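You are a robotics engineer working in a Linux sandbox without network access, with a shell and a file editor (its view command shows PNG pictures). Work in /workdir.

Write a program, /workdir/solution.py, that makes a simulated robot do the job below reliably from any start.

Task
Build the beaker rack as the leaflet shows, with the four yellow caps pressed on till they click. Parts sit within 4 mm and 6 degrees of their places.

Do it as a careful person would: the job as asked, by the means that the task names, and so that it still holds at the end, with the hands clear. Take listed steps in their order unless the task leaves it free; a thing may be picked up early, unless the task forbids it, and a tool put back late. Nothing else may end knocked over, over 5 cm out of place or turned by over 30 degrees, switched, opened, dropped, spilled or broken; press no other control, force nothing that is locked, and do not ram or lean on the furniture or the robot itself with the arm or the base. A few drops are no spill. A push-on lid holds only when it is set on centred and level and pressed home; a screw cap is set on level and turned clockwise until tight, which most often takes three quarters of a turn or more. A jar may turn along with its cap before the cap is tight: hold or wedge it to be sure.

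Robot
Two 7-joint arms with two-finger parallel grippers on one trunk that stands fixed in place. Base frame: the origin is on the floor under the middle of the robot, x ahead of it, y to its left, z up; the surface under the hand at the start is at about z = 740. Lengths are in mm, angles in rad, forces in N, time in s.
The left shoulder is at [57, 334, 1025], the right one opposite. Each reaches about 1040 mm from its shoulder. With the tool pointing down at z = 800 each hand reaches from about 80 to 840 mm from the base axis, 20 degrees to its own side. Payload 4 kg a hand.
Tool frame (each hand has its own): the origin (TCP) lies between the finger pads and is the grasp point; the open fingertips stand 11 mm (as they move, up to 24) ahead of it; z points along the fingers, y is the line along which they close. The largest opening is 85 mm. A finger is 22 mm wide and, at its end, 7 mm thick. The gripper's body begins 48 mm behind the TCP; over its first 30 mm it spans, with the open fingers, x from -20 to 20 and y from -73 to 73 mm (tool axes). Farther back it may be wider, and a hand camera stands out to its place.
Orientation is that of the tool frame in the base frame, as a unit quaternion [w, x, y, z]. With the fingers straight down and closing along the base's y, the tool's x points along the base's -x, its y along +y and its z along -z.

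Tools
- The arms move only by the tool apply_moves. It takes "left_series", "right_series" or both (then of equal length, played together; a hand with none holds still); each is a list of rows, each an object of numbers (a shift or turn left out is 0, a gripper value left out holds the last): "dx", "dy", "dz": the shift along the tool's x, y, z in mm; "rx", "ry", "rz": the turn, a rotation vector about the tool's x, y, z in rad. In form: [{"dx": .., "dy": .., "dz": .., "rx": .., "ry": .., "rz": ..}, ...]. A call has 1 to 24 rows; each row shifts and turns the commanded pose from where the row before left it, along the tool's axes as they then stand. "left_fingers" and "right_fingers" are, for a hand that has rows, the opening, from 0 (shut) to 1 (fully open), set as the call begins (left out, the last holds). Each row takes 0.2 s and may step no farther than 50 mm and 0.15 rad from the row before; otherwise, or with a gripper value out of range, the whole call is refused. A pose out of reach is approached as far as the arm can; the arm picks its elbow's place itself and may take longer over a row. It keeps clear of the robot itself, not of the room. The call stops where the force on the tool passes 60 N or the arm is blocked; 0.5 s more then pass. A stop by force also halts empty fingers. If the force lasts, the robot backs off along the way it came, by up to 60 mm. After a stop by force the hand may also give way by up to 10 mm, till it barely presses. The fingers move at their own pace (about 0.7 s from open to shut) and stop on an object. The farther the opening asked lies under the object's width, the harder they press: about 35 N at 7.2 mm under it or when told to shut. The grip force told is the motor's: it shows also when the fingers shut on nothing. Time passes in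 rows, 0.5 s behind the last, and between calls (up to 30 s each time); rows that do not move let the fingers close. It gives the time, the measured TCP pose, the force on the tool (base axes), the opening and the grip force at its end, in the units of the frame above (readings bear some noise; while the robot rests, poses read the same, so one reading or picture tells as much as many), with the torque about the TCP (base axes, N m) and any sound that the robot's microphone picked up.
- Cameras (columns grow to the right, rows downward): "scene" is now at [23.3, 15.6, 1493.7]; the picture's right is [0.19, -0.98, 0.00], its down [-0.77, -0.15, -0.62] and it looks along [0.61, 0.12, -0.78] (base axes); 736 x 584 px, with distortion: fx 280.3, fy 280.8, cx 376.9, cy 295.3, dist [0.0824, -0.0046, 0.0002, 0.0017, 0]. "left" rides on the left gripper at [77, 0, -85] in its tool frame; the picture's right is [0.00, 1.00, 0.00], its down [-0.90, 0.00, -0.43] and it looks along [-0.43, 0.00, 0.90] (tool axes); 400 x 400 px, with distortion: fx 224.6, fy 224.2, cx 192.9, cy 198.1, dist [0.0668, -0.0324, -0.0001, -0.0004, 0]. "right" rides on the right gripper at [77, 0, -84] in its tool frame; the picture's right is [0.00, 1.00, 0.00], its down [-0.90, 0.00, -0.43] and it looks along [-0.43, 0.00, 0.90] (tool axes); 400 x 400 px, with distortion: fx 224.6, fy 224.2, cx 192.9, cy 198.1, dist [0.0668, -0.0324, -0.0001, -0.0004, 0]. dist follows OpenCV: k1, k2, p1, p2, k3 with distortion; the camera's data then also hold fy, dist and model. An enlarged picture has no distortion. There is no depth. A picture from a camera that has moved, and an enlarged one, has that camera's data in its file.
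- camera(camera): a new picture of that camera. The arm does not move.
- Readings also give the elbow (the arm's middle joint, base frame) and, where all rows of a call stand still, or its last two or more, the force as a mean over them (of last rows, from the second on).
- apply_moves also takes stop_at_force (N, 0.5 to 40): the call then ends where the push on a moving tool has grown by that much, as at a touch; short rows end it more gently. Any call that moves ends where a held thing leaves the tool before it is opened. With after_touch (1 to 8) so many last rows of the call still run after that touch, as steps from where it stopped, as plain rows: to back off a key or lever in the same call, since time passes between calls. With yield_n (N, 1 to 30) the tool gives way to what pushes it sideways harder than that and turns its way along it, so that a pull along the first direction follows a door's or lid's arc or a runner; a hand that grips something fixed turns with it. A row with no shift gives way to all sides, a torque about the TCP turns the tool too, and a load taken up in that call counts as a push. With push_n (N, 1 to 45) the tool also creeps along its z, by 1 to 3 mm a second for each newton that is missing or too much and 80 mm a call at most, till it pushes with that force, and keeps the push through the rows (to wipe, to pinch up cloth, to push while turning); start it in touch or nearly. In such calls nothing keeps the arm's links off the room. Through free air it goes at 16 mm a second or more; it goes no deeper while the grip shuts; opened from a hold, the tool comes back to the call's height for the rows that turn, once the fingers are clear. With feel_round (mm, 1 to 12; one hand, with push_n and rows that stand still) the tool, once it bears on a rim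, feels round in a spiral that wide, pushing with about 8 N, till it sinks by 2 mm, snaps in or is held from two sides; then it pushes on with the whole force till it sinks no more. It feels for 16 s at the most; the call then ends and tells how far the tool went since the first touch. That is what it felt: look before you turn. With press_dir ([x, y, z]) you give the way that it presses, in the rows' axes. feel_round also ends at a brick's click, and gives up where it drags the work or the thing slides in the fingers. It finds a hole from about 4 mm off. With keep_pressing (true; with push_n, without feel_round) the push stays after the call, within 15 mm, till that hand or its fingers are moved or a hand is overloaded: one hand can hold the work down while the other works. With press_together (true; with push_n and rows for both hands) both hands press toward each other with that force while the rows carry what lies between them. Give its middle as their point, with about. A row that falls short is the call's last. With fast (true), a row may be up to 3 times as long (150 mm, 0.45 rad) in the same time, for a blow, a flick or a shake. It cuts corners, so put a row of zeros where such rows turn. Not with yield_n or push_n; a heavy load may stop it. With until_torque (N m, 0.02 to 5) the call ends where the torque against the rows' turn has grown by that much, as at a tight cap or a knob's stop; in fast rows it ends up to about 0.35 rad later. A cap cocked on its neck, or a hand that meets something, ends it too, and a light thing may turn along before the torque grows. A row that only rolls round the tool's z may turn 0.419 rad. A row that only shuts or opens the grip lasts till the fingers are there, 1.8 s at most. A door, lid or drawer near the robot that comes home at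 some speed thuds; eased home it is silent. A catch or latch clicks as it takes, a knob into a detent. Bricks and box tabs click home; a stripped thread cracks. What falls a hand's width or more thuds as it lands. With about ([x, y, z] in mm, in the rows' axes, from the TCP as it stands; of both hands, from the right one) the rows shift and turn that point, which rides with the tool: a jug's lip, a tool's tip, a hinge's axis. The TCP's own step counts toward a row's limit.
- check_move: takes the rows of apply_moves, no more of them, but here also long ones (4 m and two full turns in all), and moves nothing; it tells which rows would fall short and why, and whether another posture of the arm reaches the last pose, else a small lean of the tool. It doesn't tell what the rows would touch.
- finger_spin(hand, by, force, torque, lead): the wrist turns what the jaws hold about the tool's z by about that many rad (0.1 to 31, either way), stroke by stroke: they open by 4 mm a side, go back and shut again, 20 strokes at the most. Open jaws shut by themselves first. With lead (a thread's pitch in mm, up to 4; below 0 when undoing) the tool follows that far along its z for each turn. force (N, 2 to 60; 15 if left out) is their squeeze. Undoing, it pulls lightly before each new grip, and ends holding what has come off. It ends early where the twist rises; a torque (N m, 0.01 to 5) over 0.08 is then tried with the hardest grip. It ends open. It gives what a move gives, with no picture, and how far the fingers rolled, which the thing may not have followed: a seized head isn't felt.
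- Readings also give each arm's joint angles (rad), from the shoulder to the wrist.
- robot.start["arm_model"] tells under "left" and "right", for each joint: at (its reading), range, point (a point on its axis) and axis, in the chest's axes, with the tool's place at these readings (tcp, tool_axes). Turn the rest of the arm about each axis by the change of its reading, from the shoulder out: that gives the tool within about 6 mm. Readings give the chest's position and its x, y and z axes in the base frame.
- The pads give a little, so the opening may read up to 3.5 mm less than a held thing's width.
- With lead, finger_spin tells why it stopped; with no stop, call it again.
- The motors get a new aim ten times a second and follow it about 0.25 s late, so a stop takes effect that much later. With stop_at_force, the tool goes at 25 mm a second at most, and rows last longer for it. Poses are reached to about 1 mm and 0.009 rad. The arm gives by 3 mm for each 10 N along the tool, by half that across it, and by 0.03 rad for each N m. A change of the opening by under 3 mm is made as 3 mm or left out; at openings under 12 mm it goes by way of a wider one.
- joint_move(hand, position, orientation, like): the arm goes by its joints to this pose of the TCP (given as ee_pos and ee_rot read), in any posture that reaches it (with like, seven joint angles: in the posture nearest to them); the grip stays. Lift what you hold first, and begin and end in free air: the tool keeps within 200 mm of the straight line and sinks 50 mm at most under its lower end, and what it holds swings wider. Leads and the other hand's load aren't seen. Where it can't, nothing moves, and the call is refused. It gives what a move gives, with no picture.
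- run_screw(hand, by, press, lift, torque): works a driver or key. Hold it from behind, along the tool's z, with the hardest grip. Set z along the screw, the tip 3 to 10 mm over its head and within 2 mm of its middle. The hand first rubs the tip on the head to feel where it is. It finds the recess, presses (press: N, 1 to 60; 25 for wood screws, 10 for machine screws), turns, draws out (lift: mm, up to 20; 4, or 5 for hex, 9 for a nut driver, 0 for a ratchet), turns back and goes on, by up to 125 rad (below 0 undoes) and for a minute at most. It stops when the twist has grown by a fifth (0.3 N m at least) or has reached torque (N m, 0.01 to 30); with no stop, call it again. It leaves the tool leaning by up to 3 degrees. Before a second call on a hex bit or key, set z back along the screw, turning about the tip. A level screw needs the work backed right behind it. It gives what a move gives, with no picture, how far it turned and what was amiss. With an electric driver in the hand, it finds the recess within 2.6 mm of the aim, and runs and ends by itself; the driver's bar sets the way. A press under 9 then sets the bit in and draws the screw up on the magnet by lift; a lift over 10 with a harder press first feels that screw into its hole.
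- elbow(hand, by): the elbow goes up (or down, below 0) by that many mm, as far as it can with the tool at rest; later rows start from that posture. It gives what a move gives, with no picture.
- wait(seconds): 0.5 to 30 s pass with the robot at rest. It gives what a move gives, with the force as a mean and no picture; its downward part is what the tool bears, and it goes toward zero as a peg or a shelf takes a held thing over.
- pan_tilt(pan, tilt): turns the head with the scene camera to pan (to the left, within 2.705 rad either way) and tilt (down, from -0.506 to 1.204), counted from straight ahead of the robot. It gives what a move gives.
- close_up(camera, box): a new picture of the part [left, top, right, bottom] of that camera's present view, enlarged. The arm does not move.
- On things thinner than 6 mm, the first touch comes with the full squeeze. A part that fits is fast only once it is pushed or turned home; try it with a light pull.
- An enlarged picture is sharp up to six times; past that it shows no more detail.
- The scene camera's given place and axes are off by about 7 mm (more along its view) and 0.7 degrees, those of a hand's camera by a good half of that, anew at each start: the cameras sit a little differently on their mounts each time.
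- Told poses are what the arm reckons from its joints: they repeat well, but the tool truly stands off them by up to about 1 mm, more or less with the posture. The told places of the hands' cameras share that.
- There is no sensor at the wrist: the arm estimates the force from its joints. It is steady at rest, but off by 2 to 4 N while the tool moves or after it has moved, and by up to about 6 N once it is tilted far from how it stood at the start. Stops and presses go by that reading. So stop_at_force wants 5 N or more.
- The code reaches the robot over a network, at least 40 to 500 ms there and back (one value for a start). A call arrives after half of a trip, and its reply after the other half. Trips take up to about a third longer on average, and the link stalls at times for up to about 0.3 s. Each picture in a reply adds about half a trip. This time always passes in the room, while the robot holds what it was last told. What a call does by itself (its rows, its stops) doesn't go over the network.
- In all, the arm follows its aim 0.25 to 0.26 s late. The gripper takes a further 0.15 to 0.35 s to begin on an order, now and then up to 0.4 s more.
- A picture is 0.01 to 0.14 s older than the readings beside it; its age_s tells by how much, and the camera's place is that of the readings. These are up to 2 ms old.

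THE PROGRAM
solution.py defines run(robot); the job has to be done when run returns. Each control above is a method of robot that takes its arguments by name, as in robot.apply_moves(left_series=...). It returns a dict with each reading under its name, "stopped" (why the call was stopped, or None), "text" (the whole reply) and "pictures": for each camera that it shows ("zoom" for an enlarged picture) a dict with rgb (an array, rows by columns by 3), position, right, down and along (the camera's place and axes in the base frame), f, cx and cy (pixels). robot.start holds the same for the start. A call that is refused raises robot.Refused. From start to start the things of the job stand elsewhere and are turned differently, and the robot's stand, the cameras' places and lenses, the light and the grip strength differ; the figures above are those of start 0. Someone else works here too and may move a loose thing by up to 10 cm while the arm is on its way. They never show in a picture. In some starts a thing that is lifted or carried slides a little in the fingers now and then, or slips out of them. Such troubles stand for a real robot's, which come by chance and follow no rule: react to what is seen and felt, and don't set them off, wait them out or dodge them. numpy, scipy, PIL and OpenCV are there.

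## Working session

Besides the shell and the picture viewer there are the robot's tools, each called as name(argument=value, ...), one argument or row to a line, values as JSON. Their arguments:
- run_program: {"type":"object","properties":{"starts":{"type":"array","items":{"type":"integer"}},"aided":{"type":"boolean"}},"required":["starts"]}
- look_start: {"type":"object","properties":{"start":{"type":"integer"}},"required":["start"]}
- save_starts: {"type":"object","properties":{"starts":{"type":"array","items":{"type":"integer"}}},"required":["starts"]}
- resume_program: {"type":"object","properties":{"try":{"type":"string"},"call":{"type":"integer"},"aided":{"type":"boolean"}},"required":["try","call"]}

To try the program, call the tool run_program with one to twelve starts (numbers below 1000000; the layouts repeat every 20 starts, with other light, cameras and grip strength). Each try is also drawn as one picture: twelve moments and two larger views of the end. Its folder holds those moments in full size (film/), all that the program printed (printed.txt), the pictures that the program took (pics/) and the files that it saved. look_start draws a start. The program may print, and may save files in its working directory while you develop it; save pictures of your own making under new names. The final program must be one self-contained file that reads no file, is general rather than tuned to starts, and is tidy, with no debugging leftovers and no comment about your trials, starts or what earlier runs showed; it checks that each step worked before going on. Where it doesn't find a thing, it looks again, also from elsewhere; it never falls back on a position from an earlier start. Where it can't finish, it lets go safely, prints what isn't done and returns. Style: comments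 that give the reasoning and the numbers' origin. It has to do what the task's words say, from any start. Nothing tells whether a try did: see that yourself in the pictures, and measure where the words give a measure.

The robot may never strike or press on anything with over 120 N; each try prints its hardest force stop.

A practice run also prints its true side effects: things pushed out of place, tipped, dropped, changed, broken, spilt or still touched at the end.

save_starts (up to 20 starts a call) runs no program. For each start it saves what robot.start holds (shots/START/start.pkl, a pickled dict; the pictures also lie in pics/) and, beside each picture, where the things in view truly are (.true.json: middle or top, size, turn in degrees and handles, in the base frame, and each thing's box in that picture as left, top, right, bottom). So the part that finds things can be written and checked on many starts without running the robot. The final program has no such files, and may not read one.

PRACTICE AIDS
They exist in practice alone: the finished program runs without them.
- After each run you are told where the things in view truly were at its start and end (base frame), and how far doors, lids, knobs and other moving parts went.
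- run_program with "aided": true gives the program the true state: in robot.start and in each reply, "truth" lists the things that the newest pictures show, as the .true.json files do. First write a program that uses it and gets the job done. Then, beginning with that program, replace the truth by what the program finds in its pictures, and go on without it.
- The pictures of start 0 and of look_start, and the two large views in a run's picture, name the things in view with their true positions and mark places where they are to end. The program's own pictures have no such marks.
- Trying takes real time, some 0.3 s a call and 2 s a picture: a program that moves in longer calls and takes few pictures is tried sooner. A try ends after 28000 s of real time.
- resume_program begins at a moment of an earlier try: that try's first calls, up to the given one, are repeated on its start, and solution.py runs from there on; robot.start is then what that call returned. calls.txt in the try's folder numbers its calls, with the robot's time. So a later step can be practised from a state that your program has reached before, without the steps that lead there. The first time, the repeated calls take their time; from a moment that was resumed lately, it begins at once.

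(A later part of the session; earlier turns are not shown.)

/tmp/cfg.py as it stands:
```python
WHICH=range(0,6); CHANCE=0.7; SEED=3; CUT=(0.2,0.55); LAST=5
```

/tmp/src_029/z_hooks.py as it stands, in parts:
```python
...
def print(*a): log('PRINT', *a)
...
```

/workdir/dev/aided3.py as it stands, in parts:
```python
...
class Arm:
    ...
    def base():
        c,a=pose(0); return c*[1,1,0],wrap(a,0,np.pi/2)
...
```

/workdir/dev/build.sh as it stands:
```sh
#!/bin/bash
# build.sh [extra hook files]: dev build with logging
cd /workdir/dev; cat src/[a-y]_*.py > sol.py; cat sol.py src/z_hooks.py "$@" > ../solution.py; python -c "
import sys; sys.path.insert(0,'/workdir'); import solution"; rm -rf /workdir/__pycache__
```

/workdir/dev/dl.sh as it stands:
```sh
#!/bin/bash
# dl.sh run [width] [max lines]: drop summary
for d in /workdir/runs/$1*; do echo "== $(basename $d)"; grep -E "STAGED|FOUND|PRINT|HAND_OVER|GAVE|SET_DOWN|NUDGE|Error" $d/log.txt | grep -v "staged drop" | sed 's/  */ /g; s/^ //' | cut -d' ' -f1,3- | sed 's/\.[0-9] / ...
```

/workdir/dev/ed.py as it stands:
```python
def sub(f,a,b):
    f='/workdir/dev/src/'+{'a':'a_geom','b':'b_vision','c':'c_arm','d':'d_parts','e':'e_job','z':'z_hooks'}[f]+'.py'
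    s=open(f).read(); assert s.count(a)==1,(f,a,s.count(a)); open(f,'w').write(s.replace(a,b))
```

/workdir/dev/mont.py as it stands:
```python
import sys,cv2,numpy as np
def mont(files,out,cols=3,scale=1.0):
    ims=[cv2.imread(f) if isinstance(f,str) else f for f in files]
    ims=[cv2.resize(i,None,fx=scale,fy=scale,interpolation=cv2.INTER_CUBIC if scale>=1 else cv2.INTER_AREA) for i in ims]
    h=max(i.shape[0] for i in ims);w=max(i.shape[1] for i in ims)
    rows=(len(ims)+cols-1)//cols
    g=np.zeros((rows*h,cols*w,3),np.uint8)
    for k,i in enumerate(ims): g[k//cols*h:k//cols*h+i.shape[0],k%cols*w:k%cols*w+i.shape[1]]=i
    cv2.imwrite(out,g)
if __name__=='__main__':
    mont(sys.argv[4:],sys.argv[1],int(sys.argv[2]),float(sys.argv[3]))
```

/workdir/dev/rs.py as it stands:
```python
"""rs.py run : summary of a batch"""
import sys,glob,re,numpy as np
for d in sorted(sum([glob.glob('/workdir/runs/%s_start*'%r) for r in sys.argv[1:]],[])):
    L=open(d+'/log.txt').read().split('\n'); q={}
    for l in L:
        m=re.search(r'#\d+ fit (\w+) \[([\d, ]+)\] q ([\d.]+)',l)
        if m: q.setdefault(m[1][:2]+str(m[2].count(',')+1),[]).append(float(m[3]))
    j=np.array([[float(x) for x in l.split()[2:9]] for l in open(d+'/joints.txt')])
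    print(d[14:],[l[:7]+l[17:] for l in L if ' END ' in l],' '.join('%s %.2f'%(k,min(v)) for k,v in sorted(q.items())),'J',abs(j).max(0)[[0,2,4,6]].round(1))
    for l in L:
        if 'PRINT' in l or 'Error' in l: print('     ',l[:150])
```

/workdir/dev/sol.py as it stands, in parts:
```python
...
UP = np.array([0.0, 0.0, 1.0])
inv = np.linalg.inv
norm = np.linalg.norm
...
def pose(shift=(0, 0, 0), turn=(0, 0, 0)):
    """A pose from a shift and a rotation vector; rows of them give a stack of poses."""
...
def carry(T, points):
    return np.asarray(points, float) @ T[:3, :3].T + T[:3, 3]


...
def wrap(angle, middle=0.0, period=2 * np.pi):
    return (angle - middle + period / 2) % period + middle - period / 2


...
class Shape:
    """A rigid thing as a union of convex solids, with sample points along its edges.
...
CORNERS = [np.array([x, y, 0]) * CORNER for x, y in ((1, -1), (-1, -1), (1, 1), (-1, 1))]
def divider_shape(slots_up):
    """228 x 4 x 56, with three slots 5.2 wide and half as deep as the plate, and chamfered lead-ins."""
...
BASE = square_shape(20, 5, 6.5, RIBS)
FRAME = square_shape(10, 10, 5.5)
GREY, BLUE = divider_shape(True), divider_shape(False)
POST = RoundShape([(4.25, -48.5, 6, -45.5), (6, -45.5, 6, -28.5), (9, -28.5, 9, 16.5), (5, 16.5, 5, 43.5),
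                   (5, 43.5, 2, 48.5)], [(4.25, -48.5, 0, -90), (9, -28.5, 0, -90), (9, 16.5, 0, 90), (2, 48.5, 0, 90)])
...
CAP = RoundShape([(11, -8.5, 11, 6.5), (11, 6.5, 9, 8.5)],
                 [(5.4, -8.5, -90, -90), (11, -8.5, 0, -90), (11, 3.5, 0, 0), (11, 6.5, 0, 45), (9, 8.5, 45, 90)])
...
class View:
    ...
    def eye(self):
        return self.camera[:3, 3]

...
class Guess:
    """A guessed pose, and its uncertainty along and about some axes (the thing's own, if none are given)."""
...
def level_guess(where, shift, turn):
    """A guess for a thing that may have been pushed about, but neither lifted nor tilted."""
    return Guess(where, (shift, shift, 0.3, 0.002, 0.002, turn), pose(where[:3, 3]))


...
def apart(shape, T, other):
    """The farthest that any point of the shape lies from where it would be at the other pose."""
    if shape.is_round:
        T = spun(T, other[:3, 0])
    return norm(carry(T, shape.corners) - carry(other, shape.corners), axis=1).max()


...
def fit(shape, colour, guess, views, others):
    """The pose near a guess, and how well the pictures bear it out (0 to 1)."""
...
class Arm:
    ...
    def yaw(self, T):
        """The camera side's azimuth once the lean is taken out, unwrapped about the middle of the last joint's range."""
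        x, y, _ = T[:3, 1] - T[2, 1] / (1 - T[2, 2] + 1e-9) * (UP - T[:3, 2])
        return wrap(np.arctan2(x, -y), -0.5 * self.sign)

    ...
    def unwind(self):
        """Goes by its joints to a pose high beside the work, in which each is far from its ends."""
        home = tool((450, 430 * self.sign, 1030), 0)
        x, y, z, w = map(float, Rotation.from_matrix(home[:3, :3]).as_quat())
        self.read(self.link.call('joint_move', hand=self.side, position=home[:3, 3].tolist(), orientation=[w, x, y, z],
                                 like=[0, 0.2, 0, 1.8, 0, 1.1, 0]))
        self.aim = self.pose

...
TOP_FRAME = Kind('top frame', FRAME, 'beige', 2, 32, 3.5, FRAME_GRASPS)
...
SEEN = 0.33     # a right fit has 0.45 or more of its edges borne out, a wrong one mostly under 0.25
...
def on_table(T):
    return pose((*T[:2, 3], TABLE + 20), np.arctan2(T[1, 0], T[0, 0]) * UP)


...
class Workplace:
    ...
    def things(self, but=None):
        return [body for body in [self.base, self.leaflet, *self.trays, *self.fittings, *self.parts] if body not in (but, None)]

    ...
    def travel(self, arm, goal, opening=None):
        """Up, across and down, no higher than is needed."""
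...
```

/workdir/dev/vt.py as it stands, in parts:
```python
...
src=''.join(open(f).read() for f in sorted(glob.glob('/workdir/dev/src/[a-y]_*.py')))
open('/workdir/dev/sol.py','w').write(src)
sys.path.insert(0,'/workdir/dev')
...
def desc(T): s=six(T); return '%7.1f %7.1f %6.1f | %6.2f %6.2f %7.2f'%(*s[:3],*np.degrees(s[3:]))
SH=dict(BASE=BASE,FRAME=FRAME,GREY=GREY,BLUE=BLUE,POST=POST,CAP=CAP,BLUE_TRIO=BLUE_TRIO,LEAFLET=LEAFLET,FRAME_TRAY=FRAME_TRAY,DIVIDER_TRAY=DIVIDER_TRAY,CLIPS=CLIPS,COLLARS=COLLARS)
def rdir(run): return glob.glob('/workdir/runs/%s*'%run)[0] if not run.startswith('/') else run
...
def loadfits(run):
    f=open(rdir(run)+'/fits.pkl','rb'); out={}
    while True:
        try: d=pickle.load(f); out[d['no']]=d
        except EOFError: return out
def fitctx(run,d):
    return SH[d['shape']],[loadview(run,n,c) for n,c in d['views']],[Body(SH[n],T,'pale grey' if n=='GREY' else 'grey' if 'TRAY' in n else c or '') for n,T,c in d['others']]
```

resume_program(
  try="029_start23",
  call=273,
  aided=true,
)

```text
start 23: the program ran to its end; ended at 546 s after 3 calls; force stops 0; side effects: br cap1 is still touched; picture: runs/030_start23/film.png
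truly, at the start (base frame, mm): rack base middle [574.0, 1.0, 760.0], turned -91.0 degrees; lower divider middle [575.0, -188.0, 772.0], turned -10.0 degrees; upper divider middle [558.0, -289.0, 772.0], turned -10.0 degrees; lower divider middle [569.0, -222.0, 772.0], turned -10.0 degrees; upper divider middle [552.0, -322.0, 772.0], turned -10.0 degrees; lower divider middle [564.0, -255.0, 772.0], turned -10.0 degrees; upper divider middle [546.0, -356.0, 772.0], turned -10.0 degrees; top frame middle [566.0, 294.0, 754.0], turned -94.0 degrees; corner post middle [605.0, 357.0, 792.0], turned -94.0 degrees; corner post middle [602.0, 313.0, 792.0], turned -94.0 degrees; corner post middle [599.0, 269.0, 792.0], turned -94.0 degrees; corner post middle [596.0, 226.0, 792.0], turned -94.0 degrees; post cap middle [536.0, 362.0, 752.0], turned 86.0 degrees; post cap middle [532.0, 318.0, 752.0], turned 86.0 degrees; post cap middle [529.0, 275.0, 752.0], turned 86.0 degrees; post cap middle [526.0, 231.0, 752.0], turned 86.0 degrees
truly, at the end (base frame, mm): rack base middle [573.0, 1.0, 760.0], turned -91.0 degrees; lower divider middle [630.0, 0.0, 773.0], turned 89.0 degrees; upper divider middle [575.0, 58.0, 773.0], turned -1.0 degrees; lower divider middle [573.0, 1.0, 773.0], turned 89.0 degrees; upper divider middle [574.0, 1.0, 773.0], turned -1.0 degrees; lower divider middle [516.0, 2.0, 773.0], turned 89.0 degrees; upper divider middle [572.0, -57.0, 773.0], turned -1.0 degrees; top frame middle [576.0, 4.0, 836.0], turned -91.0 degrees; corner post middle [681.0, -108.0, 809.0], turned -90.0 degrees; corner post middle [466.0, -104.0, 809.0], turned -102.0 degrees; corner post middle [684.0, 109.0, 809.0], turned -75.0 degrees; corner post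 middle [468.0, 112.0, 809.0], turned -92.0 degrees; post cap middle [682.0, -107.0, 854.0], turned 71.0 degrees; post cap middle [464.0, -96.0, 866.0], turned 71.0 degrees; post cap middle [529.0, 275.0, 752.0], turned 86.0 degrees; post cap middle [526.0, 231.0, 752.0], turned 86.0 degrees
527.7 [462.3, -98.1, 883.5] [-1.9, -1.9, -1.6] 21.8 stopped in row 6 (left hand): the force on the tool changed by as much as was asked; the commanded pose now lies on the row's line, as far along as the tool got {"left joints allow a turn about the tool's z of": '[3.84, -3.84]', 'stopped in row 6 (left hand)': "the force on the tool changed by as much as was asked; the commanded pose now lies on the row's line, as far along as the tool got"}
[('rack b', [574.0, 1.0, 760.0], 0), ('corner', [465.0, -107.0, 808.0], 0), ('post c', [466.0, -102.0, 865.0], 1)]
545.5 [460.7, -92.3, 883.9] [-2.6, -0.6, 6.7] 21.8 None {"left joints allow a turn about the tool's z of": '[3.84, -3.84]', 'the left tool went since the first touch': '[-1.3, 5.7, 0.4]'}
[('rack b', [573.0, 1.0, 760.0], 0), ('corner', [465.0, -104.0, 809.0], 5), ('post c', [464.0, -96.0, 866.0], 2)]
```

```bash
cd /workdir/dev && sed -i "s#^open('/workdir/dev/sol.py','w').write(src)#import os\nif open('/workdir/dev/sol.py').read()!=src: open('/workdir/dev/sol.py','w').write(src)#" vt.py && cat > t35.py <<'EOF'
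"""cap-phase views: variants of tracking the base"""
from vt import *
out=[]
RACK=Shape(BASE.solids+[s+75*UP for s in FRAME.solids])
for run in sys.argv[1:]:
    F=loadfits(run); ks=sorted(F)
    for k in ks:
        d=F[k]
        if d['shape']=='CAP' and d['where']=='insert':
            b=F[k-4]; sh,vs,ot=fitctx(run,b); tr=d['truth']
            post=min((x for x in tr if x['name']=='corner post'),key=lambda x:norm(np.array(x['centre'][:2])-d['res'][0][:2,3]))
            cap=min((x for x in tr if x['name']=='post cap'),key=lambda x:norm(np.array(x['centre'])-d['res'][0][:3,3]))
            want=np.array(cap['centre'][:2])-post['centre'][:2]
            B=on_table(b['res'][0]); W=d['res'][0]
            pin=min((carry(B,cc) for cc in CORNERS),key=lambda p:norm(p[:2]-W[:2,3])); row=[norm(W[:2,3]-pin[:2]-want),d['res'][1]]
            _,_,ot2=fitctx(run,d)
            oldc=d['views'][2][1]@inv(b['views'][2][1]); gp=inv(oldc)@d['args'][1]; piv=inv(oldc)@d['args'][3]
            cams=[v.camera for v in vs]
            T,q=fit(BASE,'beige',level_guess(b['args'][1],5,0.025),vs[:1],ot); B=on_table(T); row.append(q)
            for S,others,spread in ((BASE,ot,(1.5,1.5,1,0.003,0.003,0.006)),(RACK,[o for o in ot if o.shape is not FRAME],(1.5,1.5,1,0.003,0.003,0.006))):
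                for v,cam in zip(vs,cams): v.camera=cam
                g=Guess(B,spread)
                for v in vs:
                    seen,qq=fit(S,'beige',g,[v],others); c=B@inv(seen) if qq>SEEN and apart(S,seen,B)<4 else np.eye(4)
                    v.camera=c@v.camera
                W,qc=fit(CAP,'yellow',Guess(c@gp,d['args'][2],c@piv),vs,ot2)
                pin=min((carry(B,cc) for cc in CORNERS),key=lambda p:norm(p[:2]-W[:2,3]))
                row+=[norm(W[:2,3]-pin[:2]-want),qc]
            out.append(row)
            if max(row[0],row[3],row[5])>1.8: print(run[-2:],k,np.array(row))
o=np.array(out); print(len(o),'mean',o.mean(0),'\nmax',o.max(0),'\nmin',o.min(0))
EOF
python t35.py 029_start23 029_start25 029_start32 029_start34 020_start24 020_start26 020_start27 020_start28 > /tmp/o1.txt & sleep 2; python t35.py 029_start35 029_start37 029_start38 029_start39 020_start20 020_start21 020_start22 020_start30 020_start31 020_start33 > /tmp/o2.txt; wait; cat /tmp/o1.txt /tmp/o2.txt
```

```text
23 176 [6.61 0.4  0.64 1.11 0.6  1.93 0.61]
23 181 [5.58 0.41 0.58 0.86 0.63 1.09 0.61]
23 186 [5.4  0.41 0.57 0.53 0.62 0.37 0.64]
23 203 [4.98 0.47 0.64 0.65 0.6  1.29 0.59]
23 208 [5.3  0.41 0.58 0.72 0.59 0.67 0.59]
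23 213 [5.83 0.48 0.59 0.5  0.58 0.52 0.62]
32 173 [0.49 0.64 0.65 4.64 0.51 0.51 0.64]
38 mean [1.44 0.58 0.62 0.79 0.6  0.9  0.61] 
max [6.61 0.72 0.67 4.64 0.71 1.93 0.71] 
min [0.12 0.4  0.57 0.1  0.5  0.23 0.5 ]
35 177 [2.63 0.5  0.63 1.25 0.69 1.   0.66]
39 173 [1.42 0.57 0.6  1.44 0.57 1.85 0.59]
20 167 [0.47 0.46 0.6  0.51 0.48 2.   0.52]
22 151 [1.45 0.67 0.68 1.3  0.66 2.03 0.66]
33 162 [0.97 0.56 0.6  0.98 0.56 2.54 0.5 ]
42 mean [0.84 0.6  0.63 0.79 0.6  1.05 0.61] 
max [2.63 0.73 0.7  1.53 0.74 2.54 0.77] 
min [0.13 0.45 0.56 0.11 0.48 0.03 0.45]
```

```bash
cd /workdir/dev && cat > t36.py <<'EOF'
"""all inserts: old way against scene-first tracking"""
from vt import *
TN = dict(FRAME='top frame', GREY='lower divider', BLUE='upper divider', POST='corner post')
SE=dict(FRAME=[0*UP],GREY=[np.array([x,0,0]) for x in (-57,0,57)],BLUE=[np.array([0,x,0]) for x in (-57,0,57)],POST=CORNERS)
out={}
for run in sys.argv[1:]:
    F=loadfits(run); ks=sorted(F)
    for k in ks:
        d=F[k]
        if d['shape'] in TN and d['where']=='insert' and F[k-4]['shape']=='BASE' and F[k-4]['kind']=='fit':
            b=F[k-4]; sh,vs,ot=fitctx(run,b); tr=d['truth']; S=SH[d['shape']]
            me=min((x for x in tr if x['name']==TN[d['shape']]),key=lambda x:norm(np.array(x['centre'])-d['res'][0][:3,3]))
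            tb=[x for x in tr if x['name']=='rack base'][0]; TB=pose(tb['centre'],wrap(np.radians(tb['yaw']),0,np.pi/2)*UP)
            want=carry(inv(TB),me['centre'])[:2]
            B=on_table(b['res'][0]); W=d['res'][0]
            old=carry(inv(B),W[:3,3])[:2]; row=[norm(old-want),d['res'][1]]
            _,_,ot2=fitctx(run,d)
            oldc=d['views'][2][1]@inv(b['views'][2][1]); gp=inv(oldc)@d['args'][1]; piv=inv(oldc)@d['args'][3]
            T,q=fit(BASE,'beige',level_guess(b['args'][1],5,0.025),vs[:1],ot); B=on_table(T); row.append(q)
            g=Guess(B,(1.5,1.5,1,0.003,0.003,0.006)); n=0
            for v in vs:
                seen,qq=fit(BASE,'beige',g,[v],ot); ok=qq>SEEN and apart(BASE,seen,B)<4; c=B@inv(seen) if ok else np.eye(4); n+=not ok
                v.camera=c@v.camera
            W,qc=fit(S,d['args'][0],Guess(c@gp,d['args'][2],c@piv),vs,ot2)
            new=carry(inv(B),W[:3,3])[:2]
            row+=[norm(new-want),qc,n,norm(new-old)]
            out.setdefault(d['shape'],[]).append(row)
            if max(row[0],row[3])>2.3 or q<0.45: print(run[-2:],k,d['shape'],np.array(row))
for k,o in out.items(): o=np.array(o); print(k,len(o),'mean',o.mean(0),'max',o.max(0),'min',o.min(0)[[1,2,4]])
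EOF
python t36.py 029_start23 029_start25 029_start32 029_start34 020_start24 020_start26 020_start27 020_start28 020_start33 > /tmp/o1.txt & sleep 2; python t36.py 029_start35 029_start37 029_start38 029_start39 020_start20 020_start21 020_start22 020_start30 020_start31  > /tmp/o2.txt; wait; cat /tmp/o1.txt /tmp/o2.txt
```

```text
GREY 27 mean [0.69 0.75 0.68 0.69 0.75 0.   0.02] max [1.54 0.81 0.73 1.59 0.81 0.   0.08] min [0.71 0.63 0.71]
BLUE 28 mean [0.68 0.72 0.67 0.67 0.72 0.   0.05] max [1.46 0.76 0.72 1.39 0.76 0.   0.55] min [0.67 0.63 0.67]
POST 36 mean [1.09 0.63 0.65 1.09 0.63 0.   0.03] max [2.14 0.72 0.73 2.14 0.72 0.   0.12] min [0.57 0.56 0.55]
FRAME 9 mean [0.73 0.64 0.62 0.72 0.63 0.   0.08] max [1.52 0.66 0.65 1.58 0.65 0.   0.2 ] min [0.61 0.54 0.61]
35 69 BLUE [0.37 0.65 0.   0.39 0.65 1.   0.02]
35 80 BLUE [1.16 0.68 0.   1.14 0.68 1.   0.03]
35 91 BLUE [0.48 0.68 0.   0.45 0.67 1.   0.06]
35 96 BLUE [1.13 0.69 0.   1.13 0.68 1.   0.  ]
35 151 FRAME [2.79 0.39 0.63 0.1  0.66 0.   2.78]
GREY 29 mean [0.57 0.74 0.69 0.56 0.74 0.   0.02] max [0.96 0.79 0.72 0.96 0.79 0.   0.15] min [0.69 0.64 0.68]
BLUE 30 mean [0.69 0.71 0.59 0.69 0.71 0.13 0.02] max [1.48 0.78 0.73 1.47 0.78 1.   0.09] min [0.65 0.   0.65]
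POST 36 mean [0.88 0.62 0.66 0.87 0.62 0.06 0.04] max [1.76 0.73 0.72 1.75 0.74 1.   0.23] min [0.54 0.54 0.53]
FRAME 12 mean [0.85 0.6  0.63 0.64 0.62 0.   0.31] max [2.79 0.67 0.68 2.05 0.67 0.   2.78] min [0.39 0.6  0.42]
```

```bash
cd /workdir/dev && cat > /tmp/p.py <<'EOF'
from ed import sub
sub('a', """GREY, BLUE = divider_shape(True)""", """RACK = Shape(BASE.solids + [solid + 75 * UP for solid in FRAME.solids])     # the base with the frame on
GREY, BLUE = divider_shape(True)""")
sub('e', """        where, quality = fit(BASE, 'beige', level_guess(self.base.pose, 5, 0.025), views, others)
        if quality < SEEN + 0.1:
            others = [body for body in others if body not in rack]
""", """        # The scene camera stands still, so its errors repeat: its view, the first, is enough if it is clear.
        for some, enough in ((views[:1], SEEN + 0.2), (views, SEEN + 0.1)):
            where, quality = fit(BASE, 'beige', level_guess(self.base.pose, 5, 0.025), some, others)
            if quality > enough:
                break
        else:
            others = [body for body in others if body not in rack]
""")
sub('e', """        guess = Guess(self.base.pose, (1.5, 1.5, 1, 0.003, 0.003, 0.006))
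        for view in views:
            seen, quality = fit(BASE, 'beige', guess, [view], self.things(but=self.base))
""", """        guess = Guess(self.base.pose, (1.5, 1.5, 1, 0.003, 0.003, 0.006))
        # The frame, once it is on, hides so much of the base that it has to count as a part of it.
        frame = next((each for each in self.parts if each.kind is TOP_FRAME and each.seated), None)
        others = [body for body in self.things(but=self.base) if body is not frame]
        for view in views:
            seen, quality = fit(RACK if frame else BASE, 'beige', guess, [view], others)
""")
sub('e', """        if abs(T - arm.aim).max() > 10:
            self.travel(arm, T, opening=85)
""", """        if abs(T - arm.aim).max() > 10:
            self.travel(arm, T, opening=85)
        if abs(arm.joints[0]) > 1.8:    # the shoulder has turned over, and the elbow is in the other arm's way
            arm.unwind()
            self.travel(arm, T)
""")
sub('c', """        twist = abs(self.yaw(T) - np.arctan2(line[1], line[0]) + 0.2 * self.sign)
        limits = ((span, 685, 728), (-span, -300, -255), (-norm(wrist - self.chest), -230, -170),
""", """        twist = abs(self.yaw(T) - np.arctan2(line[1], line[0]) + 0.2 * self.sign)
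        # An upper arm that rises past upright lets the shoulder turn over.
        rise = np.arcsin(line[2] / span) + np.arcsin(np.sin(sag) * self.FORE / self.UPPER)
        limits = ((span, 685, 728), (-span, -300, -255), (-norm(wrist - self.chest), -230, -170), (rise, 1.4, 1.9),
""")
sub('z', "NAMES = {id(BASE): 'BASE',", "NAMES = {id(RACK): 'RACK', id(BASE): 'BASE',")
sub('z', "TN = dict(BASE='rack base',", "TN = dict(RACK='rack base', BASE='rack base',")
EOF
python - < /tmp/p.py && sed -i "s/^SH=dict(BASE=BASE,/SH=dict(RACK=RACK,BASE=BASE,/" vt.py && ./build.sh; cat ../runs/02[5-9]_*/joints.txt | tr -d '[],' | awk '$12>1030 && ($11>500 || $11<-500) {printf "%s %.1f\n", $2, $3}' | sort | uniq -c | tr '\n' ';'; echo; cat drop.py; cat pl.py
```

```text
      3 right -0.8;      1 right -0.9;

# staged drops
_move = Arm.move
DROP = dict(rng=None, n={})
def move(self, *goals, step=40.0, opening=None, **options):
    job = STATE['job']
    if self in job.held and step == 30 and traceback.extract_stack()[-4].name == 'insert':
        part = job.held[self][0]; k = job.parts.index(part)
        if DROP['rng'] is None: DROP['rng'] = np.random.default_rng(int(job.base.pose[0, 3] * 7 + job.base.pose[1, 3]) + SEED)
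        if k in WHICH and DROP['n'].get(k, 0) < 1 and DROP['rng'].random() < CHANCE:
            DROP['n'][k] = 1
            path = [self.aim]
            for goal in goals: path += self.between(path[-1], goal, step)
            cut = int(DROP['rng'].uniform(*CUT) * len(path))
            _move(self, *path[1:cut], step=31)
            _move(self, *path[cut:cut + 6], step=31, opening=self.opening + 8)
            log('STAGED DROP', k, cut, len(path), path[cut][:3, 3])
            raise Trouble('staged drop')
    return _move(self, *goals, step=step, opening=opening, **options)
Arm.move = move
_find = Job.find
def find(self, part):
    try: return _find(self, part)
    finally:
        c = [x for x in STATE['truth'] if x['name'] == TN[NAMES[id(part.shape)]]]
        log('FOUND', desc(part.pose), versus(NAMES[id(part.shape)], part.pose))
Job.find = find
Job.ATTEMPTS = 3
_install = Job.install
def install(self, part):
    if self.parts.index(part) > LAST: return
    return _install(self, part)
Job.install = install
"""offline planning harness"""
from vt import *
KINDS=dict(POST=CORNER_POST,CAP=POST_CAP,GREY=GREY_DIVIDER,BLUE=BLUE_DIVIDER,FRAME=TOP_FRAME)
class R: start=pickle.load(open('/workdir/shots/0/start.pkl','rb')); Refused=Exception
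SEATS=dict(POST=[pose(c+48.5*UP) for c in CORNERS],CAP=[pose(c+94.5*UP) for c in CORNERS],GREY=[pose((x,0,13),np.pi/2*UP) for x in (57,0,-57)],BLUE=[pose((0,y,13)) for y in (57,0,-57)],FRAME=[pose(75*UP)])
def setup(d,T=None,drop=()):
    j=Job(R); j.parts=[]
    for n,P,c in d['others']:
        b=Body(SH[n],P,c or '')
        if n=='BASE': j.base=b
        elif n=='LEAFLET': j.leaflet=b
        elif 'TRAY' in n: j.trays.append(b)
        elif n in('CLIPS','COLLARS'): j.fittings.append(b)
        else: j.parts.append(Part(KINDS[n],P,np.eye(4)))
    n=d['shape']; taken=[p.pose[:3,3] for p in j.parts if p.shape is SH[n]]
    seat=[s for s in SEATS[n] if all(norm((j.base.pose@s)[:3,3]-t)>8 for t in taken)][0]
    p=Part(KINDS[n],d['res'][0] if T is None else T,seat); j.parts.append(p)
    p.on_tray=j.trays[0].pose@pose((35 if n=='POST' else -35,66,52.5 if n=='POST' else 12.5)) if n in 'POST CAP' else j.trays[1].pose@pose((0,0,32))
    c=carry(p.pose,p.shape.corners); p.pose=raised(p.pose,-min(0,c[:,2].min()-TABLE,*(t.distance(c).min() for t in j.trays)))
    return j,p
def cases(shape,*runs):
    for run in runs:
        F=loadfits(run); seen=[]
        for k,d in F.items():
            if d['kind']=='seek' and d['shape'] in shape and len(d['views'])==4:
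                d=max(F[k+1],F[k+2],key=lambda x:x['res'][1]); T=d['res'][0]
                if min(norm(T[:3,3]-x['centre']) for x in d['truth'])<4 and all(norm(T[:3,3]-s)>5 for s in seen):
                    seen.append(T[:3,3]); yield run,k,d
def say(j,pl): return pl and '%.1f %s w%d o%d z%.0f tilt %.0f/%.0f'%(pl.cost,pl.arm.side[0],pl.grasp.width,pl.grasp.opening,carry(pl.grasp.pose,fingertip(pl.grasp.width)*UP)[2],np.degrees(norm(lean(pl.pick))),np.degrees(norm(lean(pl.place))))
```

```bash
cd /workdir/dev && echo "WHICH=range(6,15); CHANCE=0.4; SEED=11; CUT=(0.15,0.6); LAST=14" > /tmp/cfg.py && sed -i 's/^Job.ATTEMPTS = 3/Job.ATTEMPTS = 4/' drop.py && ./build.sh /tmp/cfg.py drop.py
```

```text
(no output)
```

run_program(
  starts=[35,23,26,28],
  aided=true,
)

```text
start 35: the program ran to its end; ended at 1068 s after 474 calls; force stops 0; side effects: none; picture: runs/031_start35/film.png
truly, at the start (base frame, mm): rack base middle [469.0, -98.0, 760.0], turned -91.0 degrees; lower divider middle [412.0, -312.0, 772.0], turned 16.0 degrees; upper divider middle [439.0, -410.0, 772.0], turned 16.0 degrees; lower divider middle [421.0, -345.0, 772.0], turned 16.0 degrees; upper divider middle [449.0, -443.0, 772.0], turned 16.0 degrees; lower divider middle [430.0, -378.0, 772.0], turned 16.0 degrees; upper divider middle [458.0, -476.0, 772.0], turned 16.0 degrees; top frame middle [476.0, 201.0, 754.0], turned -95.0 degrees; corner post middle [516.0, 263.0, 792.0], turned -95.0 degrees; corner post middle [512.0, 220.0, 792.0], turned -95.0 degrees; corner post middle [508.0, 176.0, 792.0], turned -95.0 degrees; corner post middle [505.0, 132.0, 792.0], turned -95.0 degrees; post cap middle [447.0, 270.0, 752.0], turned 85.0 degrees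; post cap middle [443.0, 226.0, 752.0], turned 85.0 degrees; post cap middle [439.0, 182.0, 752.0], turned 85.0 degrees; post cap middle [435.0, 138.0, 752.0], turned 85.0 degrees
truly, at the end (base frame, mm): rack base middle [470.0, -97.0, 760.0], turned -91.0 degrees; lower divider middle [526.0, -98.0, 773.0], turned 89.0 degrees; upper divider middle [471.0, -40.0, 773.0], turned -1.0 degrees; lower divider middle [470.0, -97.0, 773.0], turned 89.0 degrees; upper divider middle [469.0, -97.0, 773.0], turned -1.0 degrees; lower divider middle [413.0, -96.0, 773.0], turned 89.0 degrees; upper divider middle [468.0, -155.0, 773.0], turned -1.0 degrees; top frame middle [471.0, -98.0, 835.0], turned -91.0 degrees; corner post middle [576.0, -207.0, 808.0], turned -95.0 degrees; corner post middle [360.0, -204.0, 808.0], turned -124.0 degrees; corner post middle [580.0, 9.0, 808.0], turned 152.0 degrees; corner post middle [364.0, 12.0, 808.0], turned -107.0 degrees; post cap middle [576.0, -207.0, 854.0], turned 83.0 degrees; post cap middle [360.0, -204.0, 854.0], turned 133.0 degrees; post cap middle [580.0, 9.0, 854.0], turned 72.0 degrees; post cap middle [364.0, 12.0, 854.0], turned 71.0 degrees

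start 23: the program ran to its end; ended at 984 s after 394 calls; force stops 0; side effects: none; picture: runs/031_start23/film.png
truly, at the start (base frame, mm): rack base middle [574.0, 1.0, 760.0], turned -91.0 degrees; lower divider middle [575.0, -188.0, 772.0], turned -10.0 degrees; upper divider middle [558.0, -289.0, 772.0], turned -10.0 degrees; lower divider middle [569.0, -222.0, 772.0], turned -10.0 degrees; upper divider middle [552.0, -322.0, 772.0], turned -10.0 degrees; lower divider middle [564.0, -255.0, 772.0], turned -10.0 degrees; upper divider middle [546.0, -356.0, 772.0], turned -10.0 degrees; top frame middle [566.0, 294.0, 754.0], turned -94.0 degrees; corner post middle [605.0, 357.0, 792.0], turned -94.0 degrees; corner post middle [602.0, 313.0, 792.0], turned -94.0 degrees; corner post middle [599.0, 269.0, 792.0], turned -94.0 degrees; corner post middle [596.0, 226.0, 792.0], turned -94.0 degrees; post cap middle [536.0, 362.0, 752.0], turned 86.0 degrees; post cap middle [532.0, 318.0, 752.0], turned 86.0 degrees; post cap middle [529.0, 275.0, 752.0], turned 86.0 degrees; post cap middle [526.0, 231.0, 752.0], turned 86.0 degrees
truly, at the end (base frame, mm): rack base middle [574.0, 1.0, 760.0], turned -90.0 degrees; lower divider middle [631.0, 1.0, 773.0], turned 90.0 degrees; upper divider middle [575.0, 59.0, 773.0], turned 0.0 degrees; lower divider middle [574.0, 1.0, 773.0], turned 90.0 degrees; upper divider middle [575.0, 1.0, 773.0], turned 0.0 degrees; lower divider middle [518.0, 2.0, 773.0], turned 90.0 degrees; upper divider middle [573.0, -55.0, 773.0], turned 0.0 degrees; top frame middle [566.0, 294.0, 754.0], turned -94.0 degrees; corner post middle [467.0, 110.0, 808.0], turned -69.0 degrees; corner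 post middle [465.0, -106.0, 808.0], turned -109.0 degrees; corner post middle [683.0, 108.0, 808.0], turned 10.0 degrees; corner post middle [591.0, 221.0, 793.0], turned -94.0 degrees; post cap middle [536.0, 362.0, 752.0], turned 86.0 degrees; post cap middle [532.0, 318.0, 752.0], turned 86.0 degrees; post cap middle [529.0, 275.0, 752.0], turned 86.0 degrees; post cap middle [526.0, 231.0, 752.0], turned 86.0 degrees

start 26: the program ran to its end; ended at 1172 s after 546 calls; force stops 0; side effects: none; picture: runs/031_start26/film.png
truly, at the start (base frame, mm): rack base middle [482.0, 44.0, 760.0], turned 91.0 degrees; lower divider middle [441.0, -161.0, 772.0], turned 8.0 degrees; upper divider middle [456.0, -262.0, 772.0], turned 8.0 degrees; lower divider middle [446.0, -195.0, 772.0], turned 8.0 degrees; upper divider middle [460.0, -296.0, 772.0], turned 8.0 degrees; lower divider middle [451.0, -228.0, 772.0], turned 8.0 degrees; upper divider middle [465.0, -329.0, 772.0], turned 8.0 degrees; top frame middle [467.0, 359.0, 754.0], turned -88.0 degrees; corner post middle [500.0, 426.0, 792.0], turned -88.0 degrees; corner post middle [502.0, 382.0, 792.0], turned -88.0 degrees; corner post middle [503.0, 338.0, 792.0], turned -88.0 degrees; corner post middle [504.0, 294.0, 792.0], turned -88.0 degrees; post cap middle [430.0, 424.0, 752.0], turned 92.0 degrees; post cap middle [432.0, 380.0, 752.0], turned 92.0 degrees; post cap middle [433.0, 336.0, 752.0], turned 92.0 degrees; post cap middle [434.0, 292.0, 752.0], turned 92.0 degrees
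truly, at the end (base frame, mm): rack base middle [482.0, 44.0, 760.0], turned 91.0 degrees; lower divider middle [540.0, 45.0, 773.0], turned 91.0 degrees; upper divider middle [481.0, 101.0, 773.0], turned 1.0 degrees; lower divider middle [483.0, 44.0, 773.0], turned 91.0 degrees; upper divider middle [483.0, 44.0, 773.0], turned 1.0 degrees; lower divider middle [426.0, 43.0, 773.0], turned 91.0 degrees; upper divider middle [484.0, -13.0, 773.0], turned 1.0 degrees; top frame middle [483.0, 44.0, 835.0], turned -179.0 degrees; corner post middle [592.0, -63.0, 808.0], turned -88.0 degrees; corner post middle [376.0, -66.0, 808.0], turned -104.0 degrees; corner post middle [589.0, 153.0, 808.0], turned -73.0 degrees; corner post middle [373.0, 150.0, 808.0], turned -134.0 degrees; post cap middle [652.0, 302.0, 748.0], turned -50.0 degrees; post cap middle [376.0, -66.0, 854.0], turned 45.0 degrees; post cap middle [589.0, 153.0, 854.0], turned 100.0 degrees; post cap middle [373.0, 150.0, 854.0], turned 37.0 degrees

start 28: the program ran to its end; ended at 1689 s after 659 calls; force stops 0; side effects: none; picture: runs/031_start28/film.png
truly, at the start (base frame, mm): rack base middle [546.0, 36.0, 760.0], turned -96.0 degrees; lower divider middle [511.0, -158.0, 772.0], turned -7.0 degrees; upper divider middle [498.0, -259.0, 772.0], turned -7.0 degrees; lower divider middle [507.0, -192.0, 772.0], turned -7.0 degrees; upper divider middle [494.0, -293.0, 772.0], turned -7.0 degrees; lower divider middle [502.0, -225.0, 772.0], turned -7.0 degrees; upper divider middle [490.0, -327.0, 772.0], turned -7.0 degrees; top frame middle [517.0, 349.0, 754.0], turned -97.0 degrees; corner post middle [560.0, 410.0, 792.0], turned -97.0 degrees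; corner post middle [554.0, 367.0, 792.0], turned -97.0 degrees; corner post middle [548.0, 323.0, 792.0], turned -97.0 degrees; corner post middle [543.0, 279.0, 792.0], turned -97.0 degrees; post cap middle [490.0, 419.0, 752.0], turned 83.0 degrees; post cap middle [485.0, 376.0, 752.0], turned 83.0 degrees; post cap middle [479.0, 332.0, 752.0], turned 83.0 degrees; post cap middle [473.0, 288.0, 752.0], turned 83.0 degrees
truly, at the end (base frame, mm): rack base middle [546.0, 36.0, 760.0], turned -96.0 degrees; lower divider middle [603.0, 30.0, 773.0], turned 84.0 degrees; upper divider middle [551.0, 93.0, 773.0], turned -6.0 degrees; lower divider middle [546.0, 36.0, 773.0], turned 84.0 degrees; upper divider middle [546.0, 36.0, 773.0], turned -6.0 degrees; lower divider middle [489.0, 42.0, 773.0], turned 84.0 degrees; upper divider middle [541.0, -20.0, 773.0], turned -6.0 degrees; top frame middle [499.0, 345.0, 754.0], turned -101.0 degrees; corner post middle [644.0, -82.0, 808.0], turned -88.0 degrees; corner post middle [429.0, -61.0, 808.0], turned -97.0 degrees; corner post middle [723.0, 181.0, 749.0], turned 27.0 degrees; corner post middle [526.0, 279.0, 793.0], turned -112.0 degrees; post cap middle [477.0, 417.0, 752.0], turned 79.0 degrees; post cap middle [469.0, 373.0, 752.0], turned 79.0 degrees; post cap middle [461.0, 330.0, 752.0], turned 79.0 degrees; post cap middle [452.0, 287.0, 752.0], turned 79.0 degrees
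```

```bash
cd /workdir/dev; sed -i 's/HAND_OVER|GAVE/HAND_OVER|LAY_ASIDE|GAVE/' dl.sh; ./dl.sh 031 110 45; python rs.py 031 | grep -o "^031[^ ]*\|J .*"
```

```text
== 031_start23
258 DROP 6
390 FOUND 638.9 153.4 908.4 E [ 42.9 -72.6 116.4] tilt 0.2/0
390 post: it was not found
560 FOUND 638.9 153.4 908.4 E [ 42.9 -72.6 116.4] tilt 0.2/0
560 post: it was not found
678 FOUND 638.9 153.4 908.4 E [ 42.9 -72.6 116.4] tilt 0.2/0
678 post: it was not found
763 post: it is not where it was
827 FOUND 643.4 244.1 752.9 E [ 0.4 0.1 -0.1] tilt 89.7/90
827 LAY_ASIDE post 9 call 340
871 SET_DOWN call 347
937 FOUND 395.7 -66.7 750.5 E [0.7 0.3 1.5] tilt 90.4/90
983 Not done: post, top frame, cap, cap, cap, cap
== 031_start26
312 DROP 10
372 FOUND 475.6 302.9 762.5 E [ 0.6 -0.1 -1.5] tilt 3.6/4
430 DROP 11
559 FOUND 469.7 -25.1 803.9 E [ 35.7 -317.1 51.9] tilt 86.3/0
559 LAY_ASIDE cap 11 call 301
559 NUDGE cap 11 call 301
708 FOUND 440.6 -44.5 803.9 E [ 6.6 -336.5 51.9] tilt 86.3/0
708 cap: out of reach
853 FOUND 440.6 -44.5 803.9 E [ 6.6 -336.5 51.9] tilt 86.3/0
853 cap: out of reach
970 FOUND 440.6 -44.5 803.9 E [ 6.6 -336.5 51.9] tilt 86.3/0
970 cap: out of reach
1069 DROP 14
1124 FOUND 434.9 291.6 752.4 E [-0.1 -0.4 0.4] tilt 1.6/0
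1171 Not done: cap
== 031_start28
279 DROP 8
380 FOUND 665.2 133.4 907.5 E [-57.8 -47.6 158.5] tilt 0.4/90
380 post: it was not found
533 FOUND 392.5 298.6 757.1 E [-150.5 18.6 -34.9] tilt 89.3/0
543 post: it is not where it was
690 FOUND 392.5 298.6 757.1 E [-150.5 18.6 -34.9] tilt 89.3/0
690 post: it was not found
721 DROP 9
871 FOUND 575.1 200.3 750.2 E [ 28.1 -78.7 -42.8] tilt 94.4/10
871 LAY_ASIDE post 9 call 393
871 NUDGE post 9 call 393
963 FOUND 568.7 194.4 748.9 E [ 42.7 -84.6 -44.1] tilt 90.7/10
963 LAY_ASIDE post 9 call 419
963 NUDGE post 9 call 419
1049 FOUND 568.4 194.6 749.0 E [ 42.4 -84.4 -44. ] tilt 90.9/10
1049 LAY_ASIDE post 9 call 443
1049 NUDGE post 9 call 443
1219 FOUND 568.3 194.4 748.9 E [ 42.3 -84.6 -44.1] tilt 90.4/10
1219 LAY_ASIDE post 9 call 499
1219 NUDGE post 9 call 499
1253 post: it does not come to lie well
1312 FOUND 565.2 194.6 749.4 E [ 39.2 -84.4 -43.6] tilt 92.2/10
1312 LAY_ASIDE post 9 call 529
1312 NUDGE post 9 call 529
1479 FOUND 351.0 295.7 749.1 E [-175. 16.7 -43.9] tilt 89.8/10
1479 LAY_ASIDE post 9 call 588
1508 post: it is not where it was
1647 FOUND 348.7 282.4 748.9 E [-177.3 3.4 -44.1] tilt 90.5/10
1647 LAY_ASIDE post 9 call 649
1673 post: it is not where it was
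1689 Not done: post, post, top frame, cap, cap, cap, cap
== 031_start35
165 blue: it has slipped out
228 FOUND 438.8 -409.2 773.5 E [-1.2 0.8 1.5] tilt 0.7/0
376 DROP 7
550 FOUND 452.1 27.9 787.5 E [ 0.1 -1.1 0.5] tilt 35.5/35
605 DROP 8
673 FOUND 545.7 122.7 759.1 E [-0.3 -0.3 -0.9] tilt 77.8/77
859 DROP 12
927 FOUND 419.3 107.9 753.4 E [-0.7 0.9 1.4] tilt 5.2/0
1067 The rack is built.
031_start23
J [1.2 0.9 2.3 2.6]
031_start26
J [1.1 2.  0.8 1.8]
031_start28
J [1.2 1.1 1.  1.7]
031_start35
J [1.2 0.7 0.9 1.9]
```

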